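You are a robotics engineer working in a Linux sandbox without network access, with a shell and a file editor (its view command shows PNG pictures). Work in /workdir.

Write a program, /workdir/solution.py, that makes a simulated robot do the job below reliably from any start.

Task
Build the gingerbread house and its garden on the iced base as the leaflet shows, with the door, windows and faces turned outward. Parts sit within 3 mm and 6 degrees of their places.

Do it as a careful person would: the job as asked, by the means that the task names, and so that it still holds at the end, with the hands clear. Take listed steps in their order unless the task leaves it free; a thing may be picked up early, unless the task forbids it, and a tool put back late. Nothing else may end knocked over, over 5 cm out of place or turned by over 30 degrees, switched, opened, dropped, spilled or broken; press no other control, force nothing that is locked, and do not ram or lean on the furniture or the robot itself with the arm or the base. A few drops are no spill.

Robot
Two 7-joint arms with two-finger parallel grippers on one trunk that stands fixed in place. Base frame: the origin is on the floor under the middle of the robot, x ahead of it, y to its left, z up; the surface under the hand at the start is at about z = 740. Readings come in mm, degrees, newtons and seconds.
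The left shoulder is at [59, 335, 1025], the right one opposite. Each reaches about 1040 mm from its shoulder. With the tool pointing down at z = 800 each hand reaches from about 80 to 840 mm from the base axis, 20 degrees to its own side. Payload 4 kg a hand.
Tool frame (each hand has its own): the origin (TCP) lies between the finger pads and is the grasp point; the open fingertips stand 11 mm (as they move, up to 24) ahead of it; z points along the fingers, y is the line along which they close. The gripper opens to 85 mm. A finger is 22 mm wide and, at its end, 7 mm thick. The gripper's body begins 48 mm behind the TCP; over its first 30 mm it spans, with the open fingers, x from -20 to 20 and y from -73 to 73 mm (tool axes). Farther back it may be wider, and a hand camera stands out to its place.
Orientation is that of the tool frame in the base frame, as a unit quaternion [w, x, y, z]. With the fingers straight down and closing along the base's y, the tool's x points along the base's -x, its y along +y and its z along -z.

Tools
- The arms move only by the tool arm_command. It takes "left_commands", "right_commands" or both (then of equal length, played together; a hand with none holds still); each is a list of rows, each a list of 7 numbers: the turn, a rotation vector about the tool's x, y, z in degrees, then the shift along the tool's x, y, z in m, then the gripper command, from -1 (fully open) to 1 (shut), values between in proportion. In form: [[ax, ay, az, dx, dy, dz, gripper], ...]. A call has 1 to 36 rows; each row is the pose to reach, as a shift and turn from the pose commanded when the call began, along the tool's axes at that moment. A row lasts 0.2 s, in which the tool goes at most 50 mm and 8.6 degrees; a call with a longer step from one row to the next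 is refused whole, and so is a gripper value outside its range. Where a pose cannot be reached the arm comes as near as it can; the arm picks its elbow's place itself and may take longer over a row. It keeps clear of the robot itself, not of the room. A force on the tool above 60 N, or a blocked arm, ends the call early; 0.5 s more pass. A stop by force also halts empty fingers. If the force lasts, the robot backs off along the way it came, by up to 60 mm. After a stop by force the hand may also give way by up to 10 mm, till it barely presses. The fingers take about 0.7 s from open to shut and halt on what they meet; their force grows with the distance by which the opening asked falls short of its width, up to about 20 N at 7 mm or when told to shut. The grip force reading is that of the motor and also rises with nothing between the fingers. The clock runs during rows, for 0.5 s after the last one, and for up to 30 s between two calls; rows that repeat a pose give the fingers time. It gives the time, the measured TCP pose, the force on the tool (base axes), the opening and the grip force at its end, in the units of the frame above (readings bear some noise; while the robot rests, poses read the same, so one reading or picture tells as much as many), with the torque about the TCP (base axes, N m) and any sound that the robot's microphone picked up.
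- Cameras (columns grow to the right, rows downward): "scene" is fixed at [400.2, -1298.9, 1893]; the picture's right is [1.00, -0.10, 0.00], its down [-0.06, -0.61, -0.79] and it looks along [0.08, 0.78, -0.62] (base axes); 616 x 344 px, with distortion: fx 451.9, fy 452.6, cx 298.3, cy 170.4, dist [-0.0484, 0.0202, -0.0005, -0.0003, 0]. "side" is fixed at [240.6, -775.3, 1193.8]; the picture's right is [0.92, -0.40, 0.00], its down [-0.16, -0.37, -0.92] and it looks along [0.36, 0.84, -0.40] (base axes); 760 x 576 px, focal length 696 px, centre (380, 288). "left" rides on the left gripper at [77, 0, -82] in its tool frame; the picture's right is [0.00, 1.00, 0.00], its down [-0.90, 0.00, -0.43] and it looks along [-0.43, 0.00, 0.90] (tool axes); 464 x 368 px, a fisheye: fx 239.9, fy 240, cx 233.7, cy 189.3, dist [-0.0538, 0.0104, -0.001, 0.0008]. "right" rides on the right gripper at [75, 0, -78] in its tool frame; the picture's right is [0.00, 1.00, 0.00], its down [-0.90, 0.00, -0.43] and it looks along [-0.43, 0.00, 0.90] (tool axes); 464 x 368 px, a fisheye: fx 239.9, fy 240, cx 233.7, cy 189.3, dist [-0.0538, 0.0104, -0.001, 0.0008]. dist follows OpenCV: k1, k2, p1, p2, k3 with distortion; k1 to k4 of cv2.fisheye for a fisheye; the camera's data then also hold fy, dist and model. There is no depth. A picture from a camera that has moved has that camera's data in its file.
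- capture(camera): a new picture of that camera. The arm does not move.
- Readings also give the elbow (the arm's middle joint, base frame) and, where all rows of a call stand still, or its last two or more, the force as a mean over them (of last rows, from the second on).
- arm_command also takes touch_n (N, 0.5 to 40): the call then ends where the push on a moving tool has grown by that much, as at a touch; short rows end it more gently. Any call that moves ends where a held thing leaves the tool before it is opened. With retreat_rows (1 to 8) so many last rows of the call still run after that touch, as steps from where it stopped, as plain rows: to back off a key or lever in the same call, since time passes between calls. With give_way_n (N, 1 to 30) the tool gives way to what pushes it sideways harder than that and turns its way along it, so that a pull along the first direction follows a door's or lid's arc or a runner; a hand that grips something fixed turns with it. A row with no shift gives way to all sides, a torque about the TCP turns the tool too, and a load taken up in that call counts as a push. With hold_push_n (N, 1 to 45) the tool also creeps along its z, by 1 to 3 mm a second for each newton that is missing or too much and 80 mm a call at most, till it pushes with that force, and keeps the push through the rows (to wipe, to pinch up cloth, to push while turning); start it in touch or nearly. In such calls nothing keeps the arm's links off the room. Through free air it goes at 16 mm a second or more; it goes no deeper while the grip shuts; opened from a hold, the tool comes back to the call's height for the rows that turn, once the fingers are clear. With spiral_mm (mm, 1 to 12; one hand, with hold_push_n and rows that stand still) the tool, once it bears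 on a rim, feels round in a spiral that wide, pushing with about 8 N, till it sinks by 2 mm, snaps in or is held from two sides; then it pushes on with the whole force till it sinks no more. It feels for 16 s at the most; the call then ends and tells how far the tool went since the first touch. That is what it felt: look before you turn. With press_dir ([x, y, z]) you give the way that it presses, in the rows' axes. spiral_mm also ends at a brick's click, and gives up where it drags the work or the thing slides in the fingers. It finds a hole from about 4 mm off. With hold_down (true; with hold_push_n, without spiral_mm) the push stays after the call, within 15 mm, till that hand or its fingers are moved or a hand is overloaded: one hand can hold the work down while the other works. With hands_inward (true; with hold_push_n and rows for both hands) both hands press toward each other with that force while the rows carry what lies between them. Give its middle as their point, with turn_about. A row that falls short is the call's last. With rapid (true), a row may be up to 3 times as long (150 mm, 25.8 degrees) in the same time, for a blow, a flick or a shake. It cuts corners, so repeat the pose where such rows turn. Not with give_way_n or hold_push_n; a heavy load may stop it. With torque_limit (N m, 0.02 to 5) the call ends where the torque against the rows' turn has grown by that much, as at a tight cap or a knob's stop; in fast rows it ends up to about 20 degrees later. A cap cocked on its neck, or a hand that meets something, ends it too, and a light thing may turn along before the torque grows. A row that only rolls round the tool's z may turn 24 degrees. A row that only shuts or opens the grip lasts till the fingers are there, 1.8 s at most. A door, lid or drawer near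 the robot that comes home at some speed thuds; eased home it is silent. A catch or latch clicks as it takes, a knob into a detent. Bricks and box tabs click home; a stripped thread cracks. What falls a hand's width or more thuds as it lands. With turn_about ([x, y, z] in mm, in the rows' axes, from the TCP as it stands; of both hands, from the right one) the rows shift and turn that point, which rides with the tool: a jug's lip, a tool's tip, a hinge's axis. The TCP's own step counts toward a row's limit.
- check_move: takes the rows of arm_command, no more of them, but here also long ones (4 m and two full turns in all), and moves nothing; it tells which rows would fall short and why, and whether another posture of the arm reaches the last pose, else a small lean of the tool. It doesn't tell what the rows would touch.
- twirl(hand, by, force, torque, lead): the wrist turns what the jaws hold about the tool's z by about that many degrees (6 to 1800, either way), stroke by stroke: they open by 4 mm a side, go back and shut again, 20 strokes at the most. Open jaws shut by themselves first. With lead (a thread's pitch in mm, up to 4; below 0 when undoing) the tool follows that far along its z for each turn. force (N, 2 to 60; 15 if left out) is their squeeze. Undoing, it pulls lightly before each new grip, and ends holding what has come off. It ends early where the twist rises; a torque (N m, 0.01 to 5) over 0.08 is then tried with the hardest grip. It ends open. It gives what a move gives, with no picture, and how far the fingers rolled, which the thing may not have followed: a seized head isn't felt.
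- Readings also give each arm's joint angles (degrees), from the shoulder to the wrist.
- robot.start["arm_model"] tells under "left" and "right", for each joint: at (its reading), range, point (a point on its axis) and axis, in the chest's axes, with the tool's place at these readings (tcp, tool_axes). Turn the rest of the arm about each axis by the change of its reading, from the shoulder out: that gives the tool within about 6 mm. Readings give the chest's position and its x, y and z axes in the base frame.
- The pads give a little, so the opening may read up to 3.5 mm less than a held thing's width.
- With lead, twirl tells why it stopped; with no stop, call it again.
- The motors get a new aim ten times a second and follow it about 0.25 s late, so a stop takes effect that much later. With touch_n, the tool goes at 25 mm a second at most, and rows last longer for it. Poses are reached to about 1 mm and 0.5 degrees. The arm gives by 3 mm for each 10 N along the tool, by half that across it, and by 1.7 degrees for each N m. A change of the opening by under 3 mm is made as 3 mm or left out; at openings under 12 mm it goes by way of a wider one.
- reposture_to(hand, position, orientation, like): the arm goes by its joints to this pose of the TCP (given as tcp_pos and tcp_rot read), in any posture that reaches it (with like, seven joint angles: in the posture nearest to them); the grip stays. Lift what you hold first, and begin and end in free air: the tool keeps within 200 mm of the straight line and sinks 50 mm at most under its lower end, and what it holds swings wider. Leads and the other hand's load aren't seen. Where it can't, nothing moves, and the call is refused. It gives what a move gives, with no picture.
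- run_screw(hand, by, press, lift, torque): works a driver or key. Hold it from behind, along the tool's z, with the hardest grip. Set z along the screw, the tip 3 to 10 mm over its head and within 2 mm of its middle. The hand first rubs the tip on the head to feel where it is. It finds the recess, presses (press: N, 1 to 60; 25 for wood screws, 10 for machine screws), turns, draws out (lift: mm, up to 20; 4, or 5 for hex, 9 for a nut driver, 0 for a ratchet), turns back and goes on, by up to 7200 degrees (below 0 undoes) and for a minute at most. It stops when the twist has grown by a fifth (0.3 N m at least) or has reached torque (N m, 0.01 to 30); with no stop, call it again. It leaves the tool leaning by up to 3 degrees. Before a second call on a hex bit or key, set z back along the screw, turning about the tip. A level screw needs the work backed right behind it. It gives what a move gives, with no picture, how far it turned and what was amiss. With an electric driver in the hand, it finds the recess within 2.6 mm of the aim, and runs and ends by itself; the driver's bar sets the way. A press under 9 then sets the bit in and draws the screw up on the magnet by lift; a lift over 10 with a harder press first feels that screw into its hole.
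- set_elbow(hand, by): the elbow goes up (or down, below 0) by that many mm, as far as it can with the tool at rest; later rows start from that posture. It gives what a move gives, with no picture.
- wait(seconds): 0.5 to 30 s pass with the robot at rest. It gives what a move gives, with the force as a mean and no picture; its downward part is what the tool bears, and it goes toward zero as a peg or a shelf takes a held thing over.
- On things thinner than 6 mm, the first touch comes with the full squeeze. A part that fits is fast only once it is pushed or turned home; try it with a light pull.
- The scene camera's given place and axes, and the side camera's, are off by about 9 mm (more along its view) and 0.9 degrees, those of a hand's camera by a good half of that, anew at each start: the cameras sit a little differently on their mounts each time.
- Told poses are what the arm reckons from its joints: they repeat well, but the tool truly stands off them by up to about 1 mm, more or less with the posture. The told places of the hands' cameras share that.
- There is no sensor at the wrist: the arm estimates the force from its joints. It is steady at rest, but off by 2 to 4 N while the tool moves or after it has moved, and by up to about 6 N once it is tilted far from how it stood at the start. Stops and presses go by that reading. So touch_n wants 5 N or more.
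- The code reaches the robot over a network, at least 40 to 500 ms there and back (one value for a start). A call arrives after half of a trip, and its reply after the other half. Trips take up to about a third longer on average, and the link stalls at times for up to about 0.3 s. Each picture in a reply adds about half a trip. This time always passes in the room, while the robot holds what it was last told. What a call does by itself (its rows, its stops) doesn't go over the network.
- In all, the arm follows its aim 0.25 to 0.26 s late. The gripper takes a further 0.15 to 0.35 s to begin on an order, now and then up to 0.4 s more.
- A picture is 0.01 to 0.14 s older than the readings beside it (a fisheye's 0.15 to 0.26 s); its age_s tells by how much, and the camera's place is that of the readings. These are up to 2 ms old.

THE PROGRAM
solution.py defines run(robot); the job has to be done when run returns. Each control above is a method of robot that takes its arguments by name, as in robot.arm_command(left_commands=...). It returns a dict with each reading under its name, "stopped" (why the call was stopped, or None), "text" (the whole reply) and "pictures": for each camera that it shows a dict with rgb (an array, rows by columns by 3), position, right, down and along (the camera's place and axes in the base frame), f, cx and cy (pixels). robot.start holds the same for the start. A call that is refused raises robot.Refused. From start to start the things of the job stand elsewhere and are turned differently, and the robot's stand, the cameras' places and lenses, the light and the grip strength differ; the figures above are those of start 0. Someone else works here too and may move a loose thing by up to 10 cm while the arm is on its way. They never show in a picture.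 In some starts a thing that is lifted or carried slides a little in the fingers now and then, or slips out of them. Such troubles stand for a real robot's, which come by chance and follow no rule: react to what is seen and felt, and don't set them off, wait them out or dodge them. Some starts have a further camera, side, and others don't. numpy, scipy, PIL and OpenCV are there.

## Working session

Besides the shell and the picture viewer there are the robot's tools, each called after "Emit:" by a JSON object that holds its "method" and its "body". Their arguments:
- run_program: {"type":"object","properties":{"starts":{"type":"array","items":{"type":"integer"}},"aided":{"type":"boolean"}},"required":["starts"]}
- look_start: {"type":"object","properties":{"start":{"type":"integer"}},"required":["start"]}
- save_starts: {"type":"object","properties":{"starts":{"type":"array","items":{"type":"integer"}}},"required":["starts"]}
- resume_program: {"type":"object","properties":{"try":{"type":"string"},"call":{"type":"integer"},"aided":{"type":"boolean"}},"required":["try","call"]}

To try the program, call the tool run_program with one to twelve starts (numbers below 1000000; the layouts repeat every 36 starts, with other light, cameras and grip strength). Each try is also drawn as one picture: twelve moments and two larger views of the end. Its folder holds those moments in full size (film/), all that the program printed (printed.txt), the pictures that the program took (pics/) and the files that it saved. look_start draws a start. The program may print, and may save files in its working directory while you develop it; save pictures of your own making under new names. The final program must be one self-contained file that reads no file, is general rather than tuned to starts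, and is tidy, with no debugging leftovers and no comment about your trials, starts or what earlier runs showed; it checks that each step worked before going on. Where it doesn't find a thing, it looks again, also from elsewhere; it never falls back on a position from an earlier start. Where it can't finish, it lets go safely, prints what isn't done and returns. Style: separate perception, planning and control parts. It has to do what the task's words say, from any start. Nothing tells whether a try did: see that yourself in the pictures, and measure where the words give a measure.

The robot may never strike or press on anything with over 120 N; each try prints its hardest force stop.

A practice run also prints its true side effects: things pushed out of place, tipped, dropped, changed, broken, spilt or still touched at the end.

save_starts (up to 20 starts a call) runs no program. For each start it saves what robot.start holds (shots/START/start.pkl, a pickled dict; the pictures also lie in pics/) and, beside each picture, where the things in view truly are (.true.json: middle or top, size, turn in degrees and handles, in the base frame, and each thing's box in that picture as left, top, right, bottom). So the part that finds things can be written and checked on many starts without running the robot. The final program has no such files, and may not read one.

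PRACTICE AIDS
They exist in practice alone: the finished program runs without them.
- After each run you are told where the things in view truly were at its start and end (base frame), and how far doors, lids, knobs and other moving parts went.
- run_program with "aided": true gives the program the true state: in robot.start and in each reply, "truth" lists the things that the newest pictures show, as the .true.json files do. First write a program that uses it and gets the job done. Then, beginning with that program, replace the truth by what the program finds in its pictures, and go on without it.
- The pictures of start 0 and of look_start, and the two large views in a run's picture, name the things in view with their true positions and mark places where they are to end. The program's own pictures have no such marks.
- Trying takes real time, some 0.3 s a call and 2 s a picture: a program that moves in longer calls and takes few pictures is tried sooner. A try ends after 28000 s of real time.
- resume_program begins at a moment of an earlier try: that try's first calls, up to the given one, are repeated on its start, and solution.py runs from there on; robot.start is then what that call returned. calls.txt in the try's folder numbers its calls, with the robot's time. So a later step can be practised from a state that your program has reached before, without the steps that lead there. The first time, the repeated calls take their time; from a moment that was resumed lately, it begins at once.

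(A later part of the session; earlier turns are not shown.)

View /workdir/v/a.png

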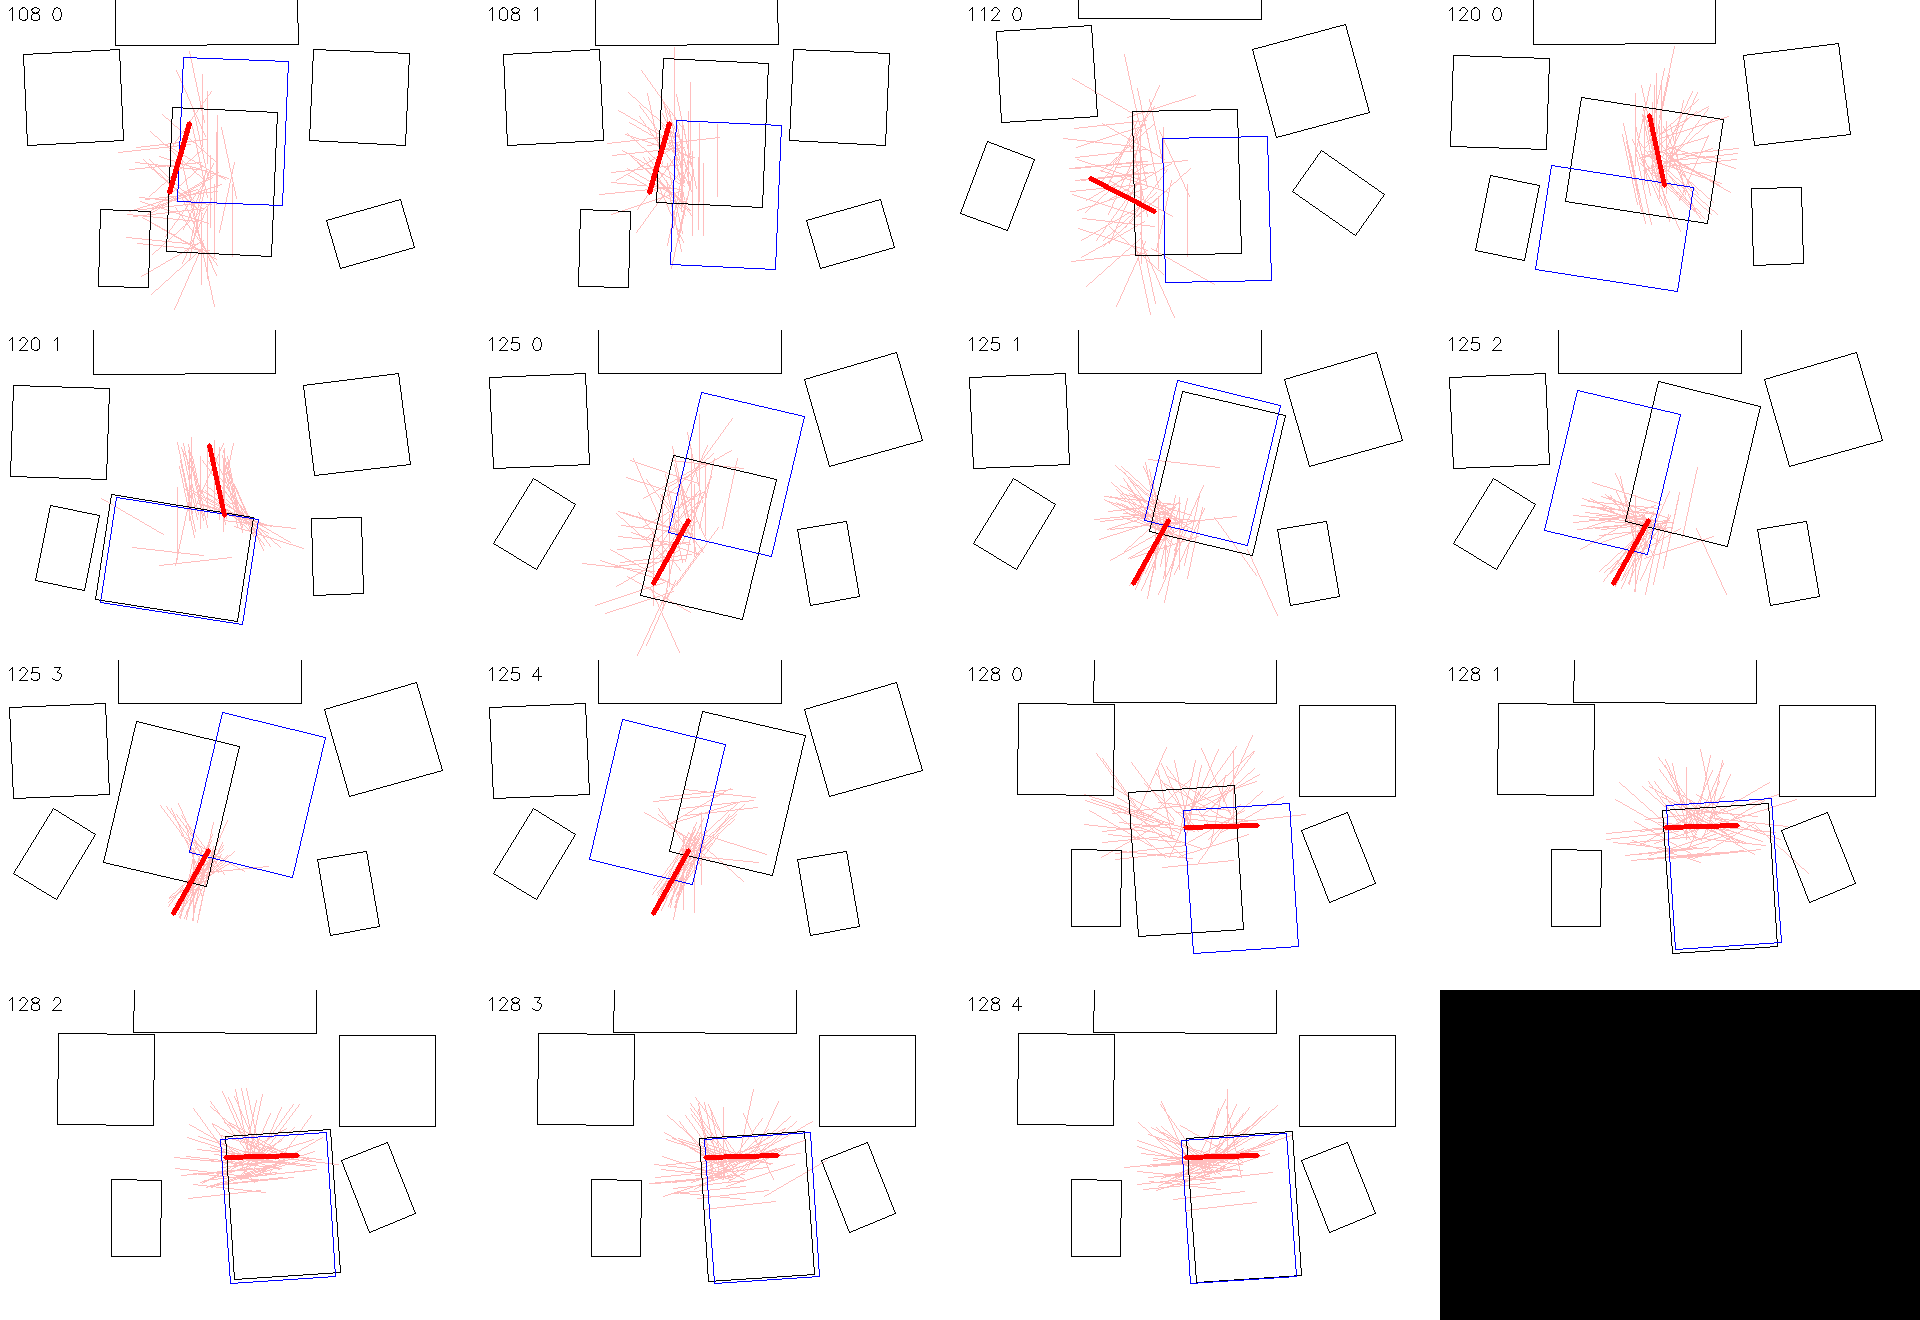

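```bash
cd /workdir && cat src/6_job.py
```

```text
# =====================================================================================
# The job
# =====================================================================================

NOWHERE = frame(x=-5000)
NUDGES = [(0, 0), (0, 0), (1.8, 0), (-1.8, 0), (0, 1.4), (0, -1.4)]
CALIBRATION_VIEWS = [(160, 130), (70, 65), (130, 0), (70, -65), (110, -130)]
LOOKOUTS = [(500, 210), (680, 100), (420, 400), (680, 380), (380, 60), (810, 280)]


def persist(action, tries):
    """Does an action, and again after each setback."""
    for _ in range(tries):
        try:
            return action()
        except Setback as setback:
            reason = str(setback)
            print("Setback: %s." % reason)
    raise Trouble(reason)


class Builder:
    def __init__(self, robot):
        readings = dict(robot.start)
        self.arms = {side: Arm(robot, side, readings) for side in SHOULDERS}
        self.arms["left"].other, self.arms["right"].other = self.arms["right"], self.arms["left"]
        self.scene, self.steps, self.filled = Scene(), leaflet_steps(), {}
        self.origin = None, None    # where the part in the hand came from
        self.misplaced = None       # a part and its place, while it is being set again
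        self.base = self.scene.add(Thing("base", BASE, NOWHERE))
        for name, contents in RACK_CONTENTS.items():
            rack = self.scene.add(Thing(name, RACK, NOWHERE))
            for entry in contents:
                self.scene.add(Thing(*entry, rack))
        for name, model in (("first roof", ROOF), ("second roof", ROOF), ("leaflet", LEAFLET)):
            self.scene.add(Thing(name, model, NOWHERE))
        self.stick = self.scene.add(Thing("peppermint stick", STICK, NOWHERE))

    # ---- Looking

    def use(self, side):
        """Gives one arm, with the other out of its way."""
        self.park(self.arms[side].other)
        return self.arms[side]

    def park(self, arm):
        spot = np.array([380.0, 620.0 * arm.sign, 1090.0])
        if norm(arm.pose[:3, 3] - spot) > 30:
            arm.travel(tool_pose(arm.side, spot, -UP, np.clip(arm.twist, -140, 140)), self.scene)

    def look_at(self, side, target, distance, twist_angle=None, tilt=(0.0, 0.0, 0.0)):
        arm = self.use(side)
        twist_angle = np.clip(arm.twist, -140, 140) if twist_angle is None else twist_angle
        arm.travel(gaze(side, target, distance, twist_angle, tilt), self.scene, None if arm.load else 85.0)
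        return arm.look()

    def look_around(self, near):
        """Pictures of the whole table, one by one, beginning near a point."""
        spots = [np.array([x, y * sign, TABLE_Z]) for x, y in LOOKOUTS for sign in (1, -1)]
        for spot in sorted(spots, key=lambda spot: norm(spot - near)):
            yield self.look_at("left" if spot[1] > 0 else "right", spot, 260, 0.0 if spot[0] > 750 else None)

    def search(self, thing):
        """Finds a thing that lies on the table."""
        if thing is not self.stick and thing.model not in FOOTPRINTS:
            raise Trouble("the %s has fallen over" % thing.name)
        for view in self.look_around(thing.pose[:3, 3]):
            if self.spot_stick([view]) if thing is self.stick else locate(self.scene, [view], thing):
                return
        raise Trouble("the %s was not found" % thing.name)

    def search_if_lost(self, thing):
        if not in_work_area(thing.pose[:3, 3]):
            self.search(thing)

    def spot_stick(self, views):
        pose = find_stick(self.scene, views)
        if pose is not None:
            same_way = pose[:3, 0] @ self.stick.pose[:3, 0] > 0
            self.stick.put(pose if same_way else along_line(pose[:3, 3], -pose[:3, 0]), None)
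        return pose is not None

    def raise_hands(self):
        for arm in sorted(self.arms.values(), key=lambda arm: arm.sign * arm.pose[1, 3]):
            arm.travel(tool_pose(arm.side, np.array([500.0, 210.0 * arm.sign, 1160.0]), -UP, 145.0 * arm.sign), self.scene)

    def survey(self):
        """Finds all things from high above, then works out the errors of arms and cameras at the base."""
        self.raise_hands()
        overviews = [arm.look() for arm in self.arms.values()]
        things = [thing for thing in self.scene if thing.model in FOOTPRINTS]
        for thing in [thing for thing in things if not locate(self.scene, overviews, thing)]:
            self.search(thing)
        views = [self.look_at(side, self.base.pose[:3, 3], distance, angle * self.arms[side].sign, 0.25 * direction(90 + 144 * k))
                 for side in ("right", "left") for k, (distance, angle) in enumerate(CALIBRATION_VIEWS)]
        before = [(arm.calibration, arm.calibration.values) for arm in self.arms.values()]
        calibrate(views + overviews, self.scene, False)
        if min(calibrate(views + overviews, self.scene, not lies_on_stick(self.base))[:len(views)]) < 0.5:
            for calibration, values in before:
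                calibration.values = values
            raise Setback("the base could not be measured")
        for thing in things[1:]:
            locate(self.scene, overviews, thing)
            thing.put(on_table(thing.model, thing.pose), None)
        self.stick.put(NOWHERE, None)
        if not lies_on_stick(self.base):
            self.spot_stick(views + overviews)

    def anchor_base(self):
        """Measures the base anew after it has moved."""
        self.search(self.base)
        side = min(self.arms, key=lambda side: self.arms[side].load is not None)
        views = [self.look_at(side, self.base.pose[:3, 3], 190, angle) for angle in (-70, 70)]
        if not confirm(self.scene, views, self.base):
            raise Setback("the base does not keep still")

    def sight(self, view, part):
        """Refits a part that is to be picked up. Tells whether it was seen."""
        if part is self.stick:
            return self.spot_stick([view])
        support = part.parent or part
        if support is not self.base and not confirm(self.scene, [view], support):
            return False
        if part.parent:
            sigma = IN_HOLE if part.model is CANE else IN_SLOT if support is self.base else IN_RACK
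            fit = self.scene.fit([view], part, sigma, (12, 6, 3, 2))
            part.correct(fit.change)
            return fit.score > 0.3
        return True

    # ---- Handling

    def pick(self, pick):
        """Takes hold of a part."""
        arm, part, hold = self.use(pick.side), pick.part, pick.hold
        tip = np.array([0.0, 0.0, fingertip(hold.wide)])

        def above(rise):
            tool = pick.tool(pick.lean, rise)
            return within_reach(arm.side, tool, apply(tool, tip))

        expected = part.pose
        arm.travel(above(55), self.scene, pick.opening(pick.lean))
        if not self.sight(arm.look(), part):
            self.search(part.parent or part)
            raise Setback("the %s was not in its place" % part.name)
        if max(gap(expected, part.pose)) > 12:
            raise Setback("the %s has moved" % part.name)
        if pick.opening(pick.lean) > arm.asked + 3:
            arm.grip(pick.opening(pick.lean))
        arm.follow([above(40)], 15)
        if arm.follow([above(rise) for rise in (25, 15, 0)], 3.5, touch_n=TOUCH):
            arm.follow([above(rise) for rise in (15, 25, 55)], 10)
            raise Setback("the hand touched something at the %s" % part.name)
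        if arm.asked > hold.wide + 3:
            arm.grip(hold.wide)
        if not arm.grasp(hold):
            arm.follow([above(rise) for rise in (15, 25, 55)], 10)
            raise Setback("the hand missed the %s" % part.name)
        error = to_step(inverse(arm.pose) @ pick.tool(pick.lean)) * (1, 0, 1, 0, 1, 0)
        self.origin = part.parent, part.local
        part.parent, part.local, arm.load = arm, from_step(error) @ inverse(hold.tool), part

    def seat(self, plan, support):
        """Where the held part is let go."""
        return (support.pose if support else np.eye(4)) @ plan.goal @ plan.place.release

    def watch(self, plan, support):
        """Measures the held part and what it goes into, with the hand's own camera. False if the base is not there."""
        arm, part = self.arms[plan.pick.side], plan.pick.part
        view = arm.look()
        if support is self.base and not register(self.scene, view):
            return False
        if plan.pick.hold.by_faces:
            part.correct(self.scene.fit([view], part, SIDEWAYS, (6, 3, 2), arm.pose @ frame(z=12)).change)
            measure_edge_on(self.scene, view, part, arm.pose, SLIPS)
        else:
            measure_in_hand(self.scene, view, part, arm.pose)
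        if part.model is CANE and support is self.base:
            measure_stem(self.scene, view, part)
        return True

    def line_up(self, plan, support):
        """Holds the part over its place and measures both, again if they were far from where they were thought to be."""
        arm, part = self.arms[plan.pick.side], plan.pick.part
        for _ in range(4):
            hover = self.seat(plan, support) @ plan.hover
            if max(gap(part.pose, hover)) > 12:
                self.use(arm.side).travel(hover @ inverse(part.local), self.scene)
            else:
                arm.follow([hover @ inverse(part.local)], 5)
            if not self.watch(plan, support):
                self.anchor_base()
            elif gap(part.pose, self.seat(plan, support) @ plan.hover)[0] < 4:
                return

    def went_in(self, plan, goal):
        """Tells whether the held part is well into its place. One that missed has slid up between the fingers."""
        arm, part, seen = self.arms[plan.pick.side], plan.pick.part, True
        if plan.pick.hold.by_faces:
            measure_edge_on(self.scene, arm.look(), part, arm.pose, RISES)
        elif part.model is not STICK:
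            seen = measure_rise(self.scene, arm.look(), part)
        return (inverse(goal) @ part.pose)[2, 3] < (0.6 if seen else 0.25) * min(plan.place.depth, TAB_DEPTH)

    def put(self, plan, support):
        """Brings the held part to its place and lets go once it is in."""
        arm, part, place = self.arms[plan.pick.side], plan.pick.part, plan.place
        for nudge in NUDGES:
            self.line_up(plan, support)
            goal, held = self.seat(plan, support) @ frame(*nudge), part.local
            arm.follow([goal @ plan.over(place.depth + rise) @ inverse(held) for rise in (HOVER, 3)], 5)
            way = [(goal @ plan.over(rise) - part.pose)[:3, 3] for rise in (place.entry + 1, 0)]
            arm.shift(way, 2.5, touch_n=TOUCH)
            stop = (inverse(goal) @ part.pose)[2, 3]
            if self.went_in(plan, goal):
                return self.let_go(plan.pick, support)
            part.local = held @ frame(z=np.clip(max(place.entry, TAB_DEPTH) + 2 - stop, 0, (inverse(held) @ part.local)[2, 3]))
            arm.shift([goal[:3, 2] * (place.depth + HOVER - (inverse(goal) @ part.pose)[2, 3])], 5)
        raise Setback("the %s does not go in" % part.name)

    def let_go(self, pick, support):
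        arm = self.arms[pick.side]
        away = arm.unload(support).pose[:3, :3] @ pick.hold.way_out
        arm.grip(pick.hold.loose)
        back = shifted(arm.pose, away * 50)
        arm.follow([shifted(arm.pose, away * 25), within_reach(arm.side, back, back[:3, 3])], 10)

    def spin(self, cane, angle):
        """Turns a cane in its hole."""
        pick, rack = spinning_pick(self.scene, cane, angle), cane.parent
        self.pick(pick)
        self.arms[pick.side].follow([spun(cane.pose, part) @ inverse(cane.local) for part in np.linspace(0, angle, 13)[1:]], 5)
        self.let_go(pick, rack)

    def carry(self, plan, support):
        """Takes a part to a place, or back to where it was if that fails."""
        arm, part = self.arms[plan.pick.side], plan.pick.part
        try:
            if plan.pick.spin:
                self.spin(part, plan.pick.spin)
                plan.pick.spin = 0
            self.pick(plan.pick)
            arm.carry_off(self.seat(plan, support) @ plan.hover @ inverse(part.local), self.scene)
            self.put(plan, support)
        except Dropped:
            self.search(part)
            raise
        except Trouble:
            origin, local = self.origin
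            with contextlib.suppress(Trouble):
                if arm.load:
                    self.put(Plan(plan.pick, Place("old place", part.model, [local]), local), origin)
            if arm.load:
                self.set_down(arm)
                raise Trouble("the %s had to be laid aside" % part.name) from None
            raise

    def set_down(self, arm):
        """Lowers a part that can go nowhere onto a free spot of the table, or else onto what lies under it."""
        def drop():
            return UP * (TABLE_Z - apply(arm.load.pose, arm.load.model.cloud)[:, 2].min())

        with contextlib.suppress(Trouble):
            across = (parking_places(self.scene, np.zeros(3))[0].poses[0] - arm.load.pose)[:3, 3] * (1, 1, 0)
            arm.travel(shifted(arm.pose, across + drop() + UP * 25), self.scene)
        with contextlib.suppress(Trouble):
            if arm.load:
                arm.shift([drop()], 3.5, touch_n=TOUCH)
                arm.unload(None)
            arm.grip(arm.opening + 12)
            arm.shift([UP * 40], 8)

    def check(self, plan):
        """Tells whether a part that was let go sits in its place; None if it cannot be seen."""
        arm, part = self.arms[plan.pick.side], plan.pick.part
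        part.put(self.base.pose @ plan.goal, self.base)
        verdict, goal = None, plan.goal @ frame(*part.model.middle)
        for pose in itertools.islice(viewpoints(self.scene, arm.side, arm.twist, part), 3):
            arm.travel(pose, self.scene, 85.0)
            view = arm.look()
            if register(self.scene, view) and measure(self.scene, view, part, ROD_LET_GO.get(part.model, LET_GO)):
                error = to_step(inverse(goal) @ part.local @ frame(*part.model.middle))
                verdict = bool(np.less((norm(error[:2]), norm(error[3:])), plan.place.slack).all() and -4 < error[2] < 2.5)
                if verdict:
                    break
        return verdict

    def move_base(self, move):
        """Moves the base over the table and measures it anew."""
        if move is None:
            raise Trouble("the base cannot be moved")
        hands, before = [(self.arms[side], tool) for side, tool in move.tools.items()], self.base.pose
        arm, line = self.use(hands[0][0].side), unit(move.shift)
        for hand, tool in hands:
            above = shifted(tool, UP * 40)
            hand.travel(within_reach(hand.side, above, above[:3, 3]), self.scene, 85.0)
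        if register(self.scene, arm.look()) and max(gap(before, self.base.pose)) < 3:
            if not any(hand.follow([shifted(tool, UP * 20), tool], 4, touch_n=TOUCH) for hand, tool in hands):
                if len(hands) == 2:
                    arm.heave(move.shift)
                else:
                    arm.shift([move.shift + line * Move.GAP], 5, touch_n=2 * TOUCH)
                self.base.put(shifted(before, line * ((arm.pose - hands[0][1])[:3, 3] @ line - Move.GAP)), None)
            for hand, tool in hands:
                back = 6 * unit((tool - before)[:3, 3] * (1, 1, 0))
                hand.shift([back, back + UP * 25], 6)
        persist(self.anchor_base if self.filled else self.survey, 3)

    # ---- The steps

    def level_base(self):
        """Gets the stick from under the base, if it lies there."""
        poses = []
        for _ in range(12):
            if not lies_on_stick(self.base):
                return
            poses.append(self.base.pose)
            self.move_base(baring_move(self.scene, poses))
        raise Trouble("the stick cannot be got from under the base")

    def make_room(self):
        """Moves the stick out of the way, and the base to where all its places are within reach."""
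        for _ in range(5):
            with contextlib.suppress(Trouble):      # a stick that cannot be seen yet is not in the way
                self.search_if_lost(self.stick)
            push = reaching_push(self.scene, self.steps, [self.stick])
            shift = push.shift if push else np.zeros(3)
            if min(stick_margins(self.scene, shift)) < STICK_ROOM:
                if plan := parking_plan(self.scene, shift, picks_for(self.scene, self.stick)):
                    self.carry(plan, None)
                elif stick_margins(self.scene, shift)[2] < 30:
                    push = freeing_push(self.scene)
            if push is None:
                return
            self.move_base(push)

    def best_plan(self, parts, places):
        plans = step_plans(self.scene, parts, places, self.base.pose)
        return pair_up(plans, self.base.pose)[0][1] or pair_up(plans, self.base.pose, 1.035)[0][1]

    def fill_next(self):
        """Fills one of the places of the first step that is not done."""
        places, used = self.open_steps()[0], self.filled.values()
        parts = [thing for thing in self.scene if thing.model is places[0].model and thing.name not in used]
        self.search_if_lost(parts[0])
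        plan = self.best_plan(*self.misplaced or (parts, places))
        if plan is None:
            if push := reaching_push(self.scene, self.open_steps()):
                self.move_base(push)
            raise Setback("the %s is out of reach" % places[0].name)
        self.carry(plan, self.base)
        verdict, pair = self.check(plan), ([plan.pick.part], [plan.place])
        if verdict is False and not self.misplaced and self.best_plan(*pair):
            self.misplaced = pair
            raise Setback("the %s does not sit in its place" % plan.place.name)
        if verdict is None and plan.pick.part.model not in ROD_LET_GO:
            raise Trouble("the %s is not seen in its place" % plan.place.name)
        if not verdict:
            print("The %s could not be confirmed in its place." % plan.place.name)
        self.filled[plan.place.name], self.misplaced = plan.pick.part.name, None

    def open_steps(self):
        steps = ([place for place in places if place.name not in self.filled] for places in self.steps)
        return [places for places in steps if places]

    def build(self):
        try:
            persist(self.survey, 3)
            persist(self.level_base, 6)
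            persist(self.make_room, 5)
            while self.open_steps():
                persist(self.fill_next, 6)
        except Trouble as trouble:
            missing = [place.name for places in self.open_steps() for place in places]
            print("Stopped: %s. Not done: %s." % (trouble, ", ".join(missing)))
        with contextlib.suppress(Trouble):
            self.raise_hands()


def run(robot):
    Builder(robot).build()
```

```bash
cd /workdir && cat src/5_control.py && wc -l src/*.py
```

```text
# =====================================================================================
# Control
# =====================================================================================

TOUCH, SQUEEZE = 7.0, 25.0     # N


class Setback(Trouble):
    """A step did not work, but may at another try."""


class Dropped(Setback):
    """A part has left the fingers."""


class Arm:
    """One arm with its gripper and camera. Poses are true ones, that is, corrected by the calibration."""

    def __init__(self, robot, side, readings):
        self.robot, self.side, self.readings = robot, side, readings
        self.sign = 1 if side == "left" else -1
        chest = make_pose(np.transpose(readings["chest axes"]), readings["chest position"])
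        self.calibration = Calibration(readings["arm_model"][side], chest)
        self.aim, self.asked, self.load, self.other = self.told, 85.0, None, None

    def read(self, name):
        return self.readings["%s_%s" % (self.side, name)]

    @property
    def told(self):
        return make_pose(Rotation.from_quat(np.roll(self.read("tcp_rot"), -1)).as_matrix(), self.read("tcp_pos"))

    @property
    def pose(self):
        return self.calibration.bend(self.calibration.joint_axes(self.read("joint angles"))) @ self.told

    @property
    def opening(self):
        return self.read("gripper_width")

    @property
    def hand(self):
        return Thing("hand", hand_model(round(self.opening)), self.pose)

    @property
    def twist(self):
        angle = twist(self.side, self.told)
        return angle + 360 * round((self.sign * self.read("joint angles")[6] - angle) / 360)

    def rows(self, steps):
        return {self.side + "_commands": [[*map(float, step[3:]), *map(float, step[:3] / 1000), 1 - 2 * self.asked / 85]
                                          for step in steps]}

    def send(self, steps, **options):
        """One call with these steps from the pose last commanded. Gives why it was stopped, if it was."""
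        try:
            self.readings.update(self.robot.arm_command(**self.rows(steps), **options))
        except self.robot.Refused as refusal:
            raise Setback("a move was refused: %s" % refusal) from None
        stopped = self.readings["stopped"]
        self.aim = self.told if stopped else self.aim @ from_step(steps[-1])
        if self.load and self.read("finger_force") < (1.0 if "left the tool" in (stopped or "") else 0.4):
            raise Dropped("the %s slipped out of the hand" % self.unload(None).name)
        return stopped

    def unload(self, support):
        part, self.load = self.load, None
        part.put(part.pose, support)
        return part

    def follow(self, poses, stride=42.0, **options):
        """Moves through poses, by at most 'stride' in a row. Gives why it was stopped, if it was."""
        back = self.told @ inverse(self.pose)
        path = even_steps([self.aim] + [back @ pose for pose in poses], stride, 7.8)
        path.append(path[-1])
        while path:
            steps = (to_step(inverse(self.aim) @ pose) for pose in path[:36])
            steps = list(itertools.takewhile(lambda step: norm(step[3:]) < 165, steps))
            path = path[len(steps):]
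            if self.send(steps, **options):
                return self.readings["stopped"]
        # The commanded pose is not told; it is tracked, and drawn toward the measured one.
        miss = to_step(inverse(self.aim) @ self.told)
        self.aim = self.aim @ from_step(miss * (1.0 if norm(miss) > 4 else 0.3))
        return None

    def shift(self, shifts, stride, **options):
        """Moves by shifts from where the tool is. It is not turned, so it keeps its direction exactly."""
        start = make_pose((self.pose @ inverse(self.told) @ self.aim)[:3, :3], self.pose[:3, 3])
        return self.follow([shifted(start, shift) for shift in shifts], stride, **options)

    def surroundings(self, scene):
        """What a route has to know: the openings, the load and the points to keep clear of."""
        cloud = np.r_[scene.cloud(without=[self.load]), apply(self.other.pose, self.other.hand.model.cloud)]
        return (self.opening, self.asked), self.load, cloud

    def go(self, way):
        if stopped := self.follow(way, 28.0 if self.load else 42.0):
            raise Setback("the %s arm was stopped: %s" % (self.side, stopped))

    def travel(self, pose, scene, opening=None):
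        """Goes to a pose on a way that clears the things of the scene."""
        self.asked = self.asked if opening is None else opening
        for _ in range(2):
            self.go(route(self.side, self.pose, self.twist, pose, *self.surroundings(scene)))
            if max(gap(self.pose, pose)) < 3:
                return
        raise Setback("the %s arm falls short" % self.side)

    def carry_off(self, pose, scene):
        """Lifts the load off what it rests on, and takes it to a pose of the hand."""
        rise = self.load.pose[:3, 2] * (TAB_DEPTH + 3)
        planner = low_route if self.load.model in (ROOF, STICK) else route
        way = planner(self.side, shifted(self.pose, rise), self.twist, pose, *self.surroundings(scene))
        self.shift([rise], 6)
        self.go(way)

    def heave(self, shift):
        """Squeezes what lies between this hand and the other, lifts it a little, moves it and sets it down."""
        way = even_steps([frame(*point) for point in (0 * UP, 12 * UP, shift + 12 * UP, shift)], 10, 8)
        way = [np.eye(4)] * 10 + way + way[-1:]
        own, others = ([np.r_[pose[:3, 3] @ arm.aim[:3, :3], 0, 0, 0] for pose in way] for arm in (self, self.other))
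        self.send(own, **self.other.rows(others), hold_push_n=SQUEEZE, hands_inward=True)
        self.aim, self.other.aim = self.told, self.other.told

    def grip(self, opening):
        self.asked = opening
        self.send([np.zeros(6)] * 2)

    def grasp(self, hold):
        """Closes the fingers gently; where they stop short, again from wide open. Tells whether they hold something."""
        for attempt in range(5):
            self.grip(hold.squeezed - 0.07 * attempt)
            if self.read("finger_force") > 1.7 and self.opening > hold.width - 4:
                return True
            self.grip(hold.wide)
        return False

    def look(self):
        picture = self.robot.capture(camera=self.side)["pictures"][self.side]
        fingers = solids_of([self.hand])[:len(finger_boxes(0))]
        return View(picture, self.calibration, self.read("joint angles"), fingers + solids_of([self.other.hand]))


   280 src/1_geometry.py
   178 src/2_kit.py
   575 src/3_perception.py
   567 src/4_planning.py
   144 src/5_control.py
   382 src/6_job.py
  2126 total
```

```bash
cd /workdir && cat src/4_planning.py | head -300
```

```text
# =====================================================================================
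# Planning
# =====================================================================================

SHOULDERS = {"left": np.array([59.0, 335.0, 1025.0]), "right": np.array([59.0, -335.0, 1025.0])}
UPPER_ARM, FOREARM, WRIST = 421.0, 314.5, 309.5
MAX_REACH, MAX_TWIST = 726.0, 162.0
FINGERS_DOWN = frame(ry=180)
NEAR_EDGE = 275.0       # nothing is moved nearer to the robot than this, lest it leave the table
STICK_ROOM = 85.0       # the stick can be picked up beside the house from this distance to the base
HOVER = 10.0     # how far a held part stays from everything while it is lined up


class Trouble(Exception):
    """A step did not work or cannot be done."""


def forearm(side, point, axis):
    """The forearm's direction and the wrist's distance from the shoulder, for a TCP and a tool axis."""
    reach = point - WRIST * axis - SHOULDERS[side]
    line, distance = unit(reach), np.clip(norm(reach, axis=-1, keepdims=True), 200.0, 733.0)
    along = (UPPER_ARM ** 2 - FOREARM ** 2 + distance ** 2) / (2 * distance)
    across = unit(np.cross(UP, line))
    elbow = unit(np.cross(line, across) + across * (0.3 if side == "left" else -0.3))
    return unit(line * (distance - along) - elbow * np.sqrt(UPPER_ARM ** 2 - along ** 2)), norm(reach, axis=-1)


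def tool_pose(side, point, axis, twist_angle):
    """The pose with this TCP and tool axis in which the last joint stands at about this angle."""
    y = unit(np.cross(axis, forearm(side, point, axis)[0]))
    return make_pose(np.c_[np.cross(y, axis), y, axis], point) @ frame(rz=twist_angle)


def posture(side, poses):
    """For tool poses: the wrist's distance from the shoulder, its bend and its twist."""
    x, y, axis, point = np.moveaxis(poses[..., :3, :], -1, 0)
    arm, distance = forearm(side, point, axis)
    bend = np.arccos(np.clip(dot(arm, axis), -1, 1))
    return distance, np.degrees(bend), np.degrees(np.arctan2(-dot(arm, y), dot(arm, x)))


def twist(side, poses):
    return posture(side, poses)[2]


def strain(side, poses):
    """How near the arm is to its limits in tool poses; over 1 is out of reach."""
    distance, bend, turn = posture(side, poses)
    near_trunk = np.maximum(420 - poses[..., 0, 3] + WRIST * poses[..., 0, 2], 0) / 220
    return np.max(np.abs([(distance - 540) / (MAX_REACH - 540), (bend - 62) / 50, turn / MAX_TWIST, near_trunk]), axis=0)


def within_reach(side, pose, pivot, limit=MAX_REACH):
    """The pose, leaned about a point toward the shoulder as far as the arm's length needs."""
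    for _ in range(8):
        wrist = pose[:3, 3] - WRIST * pose[:3, 2]
        excess = norm(wrist - SHOULDERS[side]) - limit
        if excess < 0.1:
            break
        axis = np.cross(unit(wrist - SHOULDERS[side]), wrist - pivot)
        pose = turned(pose, unit(axis) * min(math.degrees(excess / norm(axis)), 10.0), pivot)
    return pose


def gaze(side, target, distance, twist_angle, tilt=(0.0, 0.0, 0.0)):
    """A tool pose that points down at a target from a distance, so that its camera has it in clear view."""
    axis = unit(0.15 * unit(target - SHOULDERS[side]) - UP + tilt)
    leaned = within_reach(side, tool_pose(side, target - axis * distance, axis, 0.0), target, 700.0)
    return tool_pose(side, leaned[:3, 3], leaned[:3, 2], twist_angle)


def clearance(boxes, pose, cloud):
    """The distance of boxes, given in the frame of a pose, from the table and from a cloud of points."""
    free = (np.minimum(boxes[:, 0] * pose[2, :3], boxes[:, 1] * pose[2, :3]).sum(1) + pose[2, 3]).min() - TABLE_Z
    free, points = min(free, 20.0), pose[:3, :3].T @ (cloud - pose[:3, 3]).T
    points = points[:, ((points > boxes.min((0, 1))[:, None] - 20) & (points < boxes.max((0, 1))[:, None] + 20)).all(0)]
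    beyond = np.maximum(np.maximum(boxes[:, 0, :, None] - points, points - boxes[:, 1, :, None]), 0)
    return min(free, math.sqrt((beyond ** 2).sum(1).min(initial=np.inf)))


def raised(side, course, length, start, end, openings, load, cloud, low=False):
    """Poses along a course (the pose at a share of the way and a height), raised until the hand and its load are clear."""
    boxes = np.r_[finger_boxes(min(openings)), hand_boxes(max(openings))]
    pivot = UP * fingertip(min(openings)) if load is None else load.local[:3, 3]

    def room(pose):
        free = clearance(boxes, pose, cloud)
        return free if load is None else min(free, clearance(load.model.bounds[None], pose @ load.local, cloud) + 6 * low)

    ends = [(pose[:3, 3], room(pose)) for pose in (start, end)]

    @functools.cache
    def station(share, z):
        """The pose there, and whether it is too near to something."""
        pose = course(share, z)
        pose = within_reach(side, pose, apply(pose, pivot), MAX_REACH + 3)
        return pose, room(pose) < min([18.0] + [0.7 * free - 0.5 + 0.2 * norm(pose[:3, 3] - at) for at, free in ends])

    shares = np.linspace(0, 1, 2 + int(length / 12))
    heights = np.interp(shares, (0, 1), (start[2, 3], end[2, 3]))
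    if load:
        heights[1:-1] = heights.min() + (0 if low else 20)
    for _ in range(45):
        heights = np.max(heights - length * np.abs(shares - shares[:, None]) * (2 if low else 1), axis=1)
        poses, tight = zip(*map(station, shares, heights))
        if not any(tight):
            return [*poses, end]
        heights += 8 * np.array(tight)
    raise Trouble("no clear way for the %s hand" % side)


def route(side, start, start_twist, end, openings, load, cloud):
    """The straight way from start to end, over what stands between them."""
    turn = twist(side, end) - start_twist

    def course(share, z):
        axis, point = (start + (end - start) * share)[:3, 2:].T
        return tool_pose(side, np.r_[point[:2], z], unit(axis), start_twist + turn * share)

    length = norm((end - start)[:2, 3]) + 1.5 * abs(turn) + 100 * norm((end - start)[:3, 2])
    return raised(side, course, length, start, end, openings, load, cloud)


def low_route(side, start, start_twist, end, openings, load, cloud):
    """The way that holds a load high, where a fall would break it, for the shortest time.

    The load stays level and is turned on its way to a point beside its goal. It is tilted at the last.
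    """
    first, last = start @ load.local, end @ load.local
    turn = start_twist - twist(side, end)
    turn += (heading(last) - heading(first) - turn + 180) % 360 - 180
    tilts = [to_step(inverse(level(pose)) @ pose) for pose in (first, last)]
    across = unit(np.cross(UP, (last - first)[:3, 3]))

    def by_way_of(aside, bulge):
        corner = norm((shifted(last, aside) - first)[:2, 3]) + abs(turn) + abs(bulge) + 1
        length = corner + norm(aside)

        def course(share, z):
            early, late = min(share * length / corner, 1.0), smooth(1 - (1 - share) * length / max(norm(aside), 110))
            point = (first[:3, 3] + (last - first)[:3, 3] * early + across * bulge * math.sin(math.pi * early)
                     + aside * np.interp(share * length, (0, corner, length), (0, 1, 0)))
            pose = frame(*point, rz=heading(first) + turn * early) @ from_step(tilts[0] * (1 - early) + tilts[1] * late)
            pose = pose @ inverse(load.local)
            return shifted(pose, UP * (z - pose[2, 3]))

        return raised(side, course, length, start, end, openings, load, cloud, True)

    def risk(way):
        tools = np.array(even_steps(way, 10.0, 2.8))
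        loads = (tools @ load.local)[:, :3, 3]
        if strain(side, tools).max() > 1.04 or loads[:, 0].min() < min(loads[0, 0] - 1, NEAR_EDGE + 20):
            return np.inf
        return sum(0.05 + smooth((z - TABLE_Z - 25) / 80) for z in loads[:, 2])

    def ranked(asides, bulges):
        found = []
        for aside, bulge in itertools.product(asides, bulges):
            with contextlib.suppress(Trouble):
                found.append((risk(way := by_way_of(aside, bulge)), way, aside))
        return sorted(found, key=lambda entry: entry[0])

    def has_room(aside):
        waiting = frame(*(last[:3, 3] + aside)[:2], TABLE_Z + 35, rz=heading(last))
        return unit(aside) @ unit((last - first)[:3, 3]) < 0.8 and clearance(load.model.bounds[None], waiting, cloud) > 5

    plain = ranked(filter(has_room, (direction(angle) * size for angle in range(0, 360, 30) for size in (60, 105, 150, 195))), [0])
    bent = ranked([aside for _, _, aside in plain[:4]], (-100, -50, 50, 100))
    return min([route(side, start, start_twist, end, openings, load, cloud)] + [way for _, way, _ in plain[:1] + bent[:1]], key=risk)


def viewpoints(scene, side, twist_now, part):
    """Poses from which a hand's camera sees a part face on, the best first and each from another side."""
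    target = apply(part.pose, part.model.middle)
    normal = part.pose[:3, 2] if part.model in (ROOF, STICK) else part.pose[:3, 1]
    cloud, others = scene.cloud(), solids_of([thing for thing in scene if thing is not part])
    axes = [-direction(turn) * direction(tilt)[1] - UP * direction(tilt)[0] for turn in range(0, 360, 30) for tilt in (10, 28)]
    poses = np.array([tool_pose(side, target - axis * distance, axis, angle)
                      for axis in axes for distance in (110, 150) for angle in range(-135, 136, 45)])
    poses = poses[strain(side, poses) < 0.95]
    eyes, points = poses[:, :3, :3] @ CAMERA + poses[:, :3, 3], apply(part.pose, part.model.cloud[::5])
    seen = (first_hits(others, eye, points - eye)[0] > 0.99 for eye in eyes)
    worth = (np.abs(unit(eyes - target) @ normal) * [share.mean() for share in seen]
             - norm(eyes - target, axis=1) / 1000 - np.abs(twist(side, poses) - twist_now) / 1500)
    taken = []
    for k in np.argsort(-worth):
        if all(norm(eyes[k] - eye) > 110 for eye in taken) and clearance(hand_boxes(85), poses[k], cloud) >= 20:
            taken.append(eyes[k])
            yield poses[k]


class Hold:
    """A way to hold a thing: the tool's pose in the thing's frame and the openings that go with it.

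    The open hand comes and goes along the thing's z, or along its own axis if 'axial'.
    """

    def __init__(self, anchor, depth, width, squeezed, play, cost, leans=(0,), axial=False):
        self.tool = anchor @ FINGERS_DOWN @ frame(z=depth - fingertip(width))
        self.way_out = anchor[:3, 2] if axial else UP
        self.width, self.squeezed, self.cost, self.leans = width, squeezed, cost, np.array(leans)
        self.wide, self.loose, self.by_faces = width + 2 * play, width + play, width == 7


def face_hold(anchor, cost):
    """A cookie by its faces. It breaks in a harder grip, and it may be leaned in its slot for reach."""
    return Hold(anchor, 12, 7, 6.4, 8, cost, (0, -3, 3, -6, 6))


def cookie_holds(*anchors):
    """With the hand tilted in the cookie's plane."""
    return [face_hold(frame(x, 0, z, ry=tilt) @ frame(rz=flip), abs(tilt) / 35 + abs(x) / 12)
            for x, z in anchors for tilt in (0, -12, 12, -24, 24, -35, 35) for flip in (0, 180)]


def peg_holds():
    """A gable by one of its pegs, which lets the hand lean far out of its plane."""
    x, z = on_slope(31, 2)
    return [Hold(frame(rz=turn) @ frame(x, 0, z, ry=PITCH) @ frame(rx=tilt, z=abs(tilt) / 16) @ frame(rz=flip), 0, 18, 17.2, 6, 5,
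                 axial=True)
            for turn in (0, 180) for tilt in (-24, -14, 14, 24) for flip in (-90, 90)]


def branch_holds():
    """By the branches on one side, which leaves room for the forked tree."""
    return [face_hold(frame(rz=turn) @ frame(7 + direction(tilt) @ (11, 12, 0), 0, 60 - tilt / 4, ry=tilt) @ frame(rz=flip), tilt / 35)
            for turn in (0, 180) for tilt in (0, 12, 24, 35) for flip in (0, 180)]


def tip_holds():
    """A tree by the tips of its top branches, which lets the hand lean far out of its plane."""
    return [Hold(frame(z=57, rx=tilt) @ frame(rz=turn), 10, 41, 39.6, 6, 4 + abs(tilt) / 35)
            for tilt in (-15, 15, -25, 25, -35, 35) for turn in (-90, 90)]


def knob_holds():
    """By the knob, with the lowest corner of the fingers just clear of the roof."""
    return [Hold(frame(z=8 + np.abs(direction(tilt)) @ (12, 11, 0), ry=tilt, rz=turn), 12, 19.2, 17.8, 8, abs(tilt) / 40)
            for turn in range(0, 360, 30) for tilt in (0, -14, 14, -27, 27, -40, 40)]


def cane_holds():
    """Across the hook, which keeps the hand slim toward the house."""
    return [Hold(frame(10.2, shift, 57 - abs(tilt) / 9, rx=tilt) @ frame(rz=turn), 12, 29, 24.5, 6,
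                 abs(tilt) / 35 + abs(shift) / 12)
            for shift in (0, -6, 6) for tilt in (0, -12, 12, -24, 24, -35, 35) for turn in (-90, 90)]


def stick_holds(spots, squeezed):
    """From above, with the lowest corner of the fingers just under the stick's axis."""
    return [Hold(frame(x + 7 * np.sign(tilt), 0, 11 * abs(direction(tilt)[1]) - 3.4, ry=tilt) @ frame(rz=flip),
                 0, 10, squeezed, 7, abs(tilt) / 4 + abs(x) / 20)
            for x in spots for tilt in (0, -12, 12, -24, 24) for flip in (0, 180)]


HOLDS = {DOOR_GABLE: cookie_holds((0, 103)) + peg_holds(), WINDOW_GABLE: cookie_holds((0, 103)) + peg_holds(),
         WALL: cookie_holds((0, 62)), FENCE: cookie_holds((0, 24), (-12, 24), (12, 24), (-24, 24), (24, 24)),
         MAN: cookie_holds((0, 57)), SNOWMAN: cookie_holds((0, 47)), FORKED_TREE: cookie_holds((0, 58)) + tip_holds(),
         POINTED_TREE: branch_holds() + tip_holds(), ROOF: knob_holds(), CANE: cane_holds(),
         STICK: stick_holds((0, -25, 25, -50, 50), 7.2)}


class Place:
    """Where a part belongs: its equally good poses, and its way there along its own z.

    The part is clear of all at 'depth' above its seat, meets what guides it at 'entry', and is let
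    go at 'drop' above its seat. It is set again if it is seen off by more than 'slack' (mm, degrees).
    It is lined up 'aside' along its y, where it shows against the icing rather than against its slot.
    """

    def __init__(self, name, model, poses, depth=TAB_DEPTH, entry=TAB_DEPTH, drop=0.0, slack=(4.0, 6.0), aside=0.0):
        self.name, self.model, self.poses, self.release = name, model, poses, frame(z=drop)
        self.depth, self.entry, self.slack, self.aside = depth, entry, slack, aside


def leaflet_steps():
    """The places on the base in the order of the leaflet; those in one list take parts that are alike."""
    house = frame(HOUSE_X, np.mean(GABLE_Y))
    slot = {name: frame(*centre) for name, centre in GARDEN_SLOTS.items()}
    x, z = on_slope(ROOF_SIZE[0] / 2 + 0.5, 0)
    ridge = house @ frame(z=APEX + STICK_RADIUS + 0.2)
    sides = (("right", 0), ("left", 180))
    return [[Place("door gable", DOOR_GABLE, [frame(HOUSE_X, GABLE_Y[0])])],
            [Place("window gable", WINDOW_GABLE, [frame(HOUSE_X, GABLE_Y[1], rz=180)])],
            [Place(name + " wall", WALL, [house @ frame(rz=turn) @ frame(50, rz=90)], 80, 40) for name, turn in sides],
            [Place(name + " roof", ROOF, [house @ frame(rz=turn) @ frame(x, 0, z, ry=PITCH)], 14, 12, 0.5) for name, turn in sides],
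            *([Place(name, model, [slot[name]], aside=-10)]
              for name, model in (("gingerbread man", MAN), ("snowman", SNOWMAN), ("forked tree", FORKED_TREE))),
            [Place("peppermint stick", STICK, [ridge @ frame(rz=turn) for turn in (-90, 90)], 10, 3, 2.3, (2.4, 6.0))],
            [Place(name + " fence", FENCE, [slot[name + " fence"]], aside=10) for name, _ in sides],
            [Place("pointed tree", POINTED_TREE, [slot["forked tree"] @ frame(rz=turn) for turn in (-90, 90)], 76, 40)],
            [Place(name + " cane", CANE, [frame(x, CANE_Y, rz=turn)], 9, 9, 1.0, (4.0, 10.0))
             for (name, turn), x in zip(sides, CANE_X[::-1])]]


def strain_cost(side, tools, limit=1.0):
    """The cost of reaching each of some groups of tool poses; infinite beyond the limit."""
    worst = strain(side, tools).max(-1)
    return np.where(worst > limit, np.inf, 6 * np.maximum(worst - 0.6, 0) ** 2 + 100 * np.maximum(worst - 0.95, 0))
```

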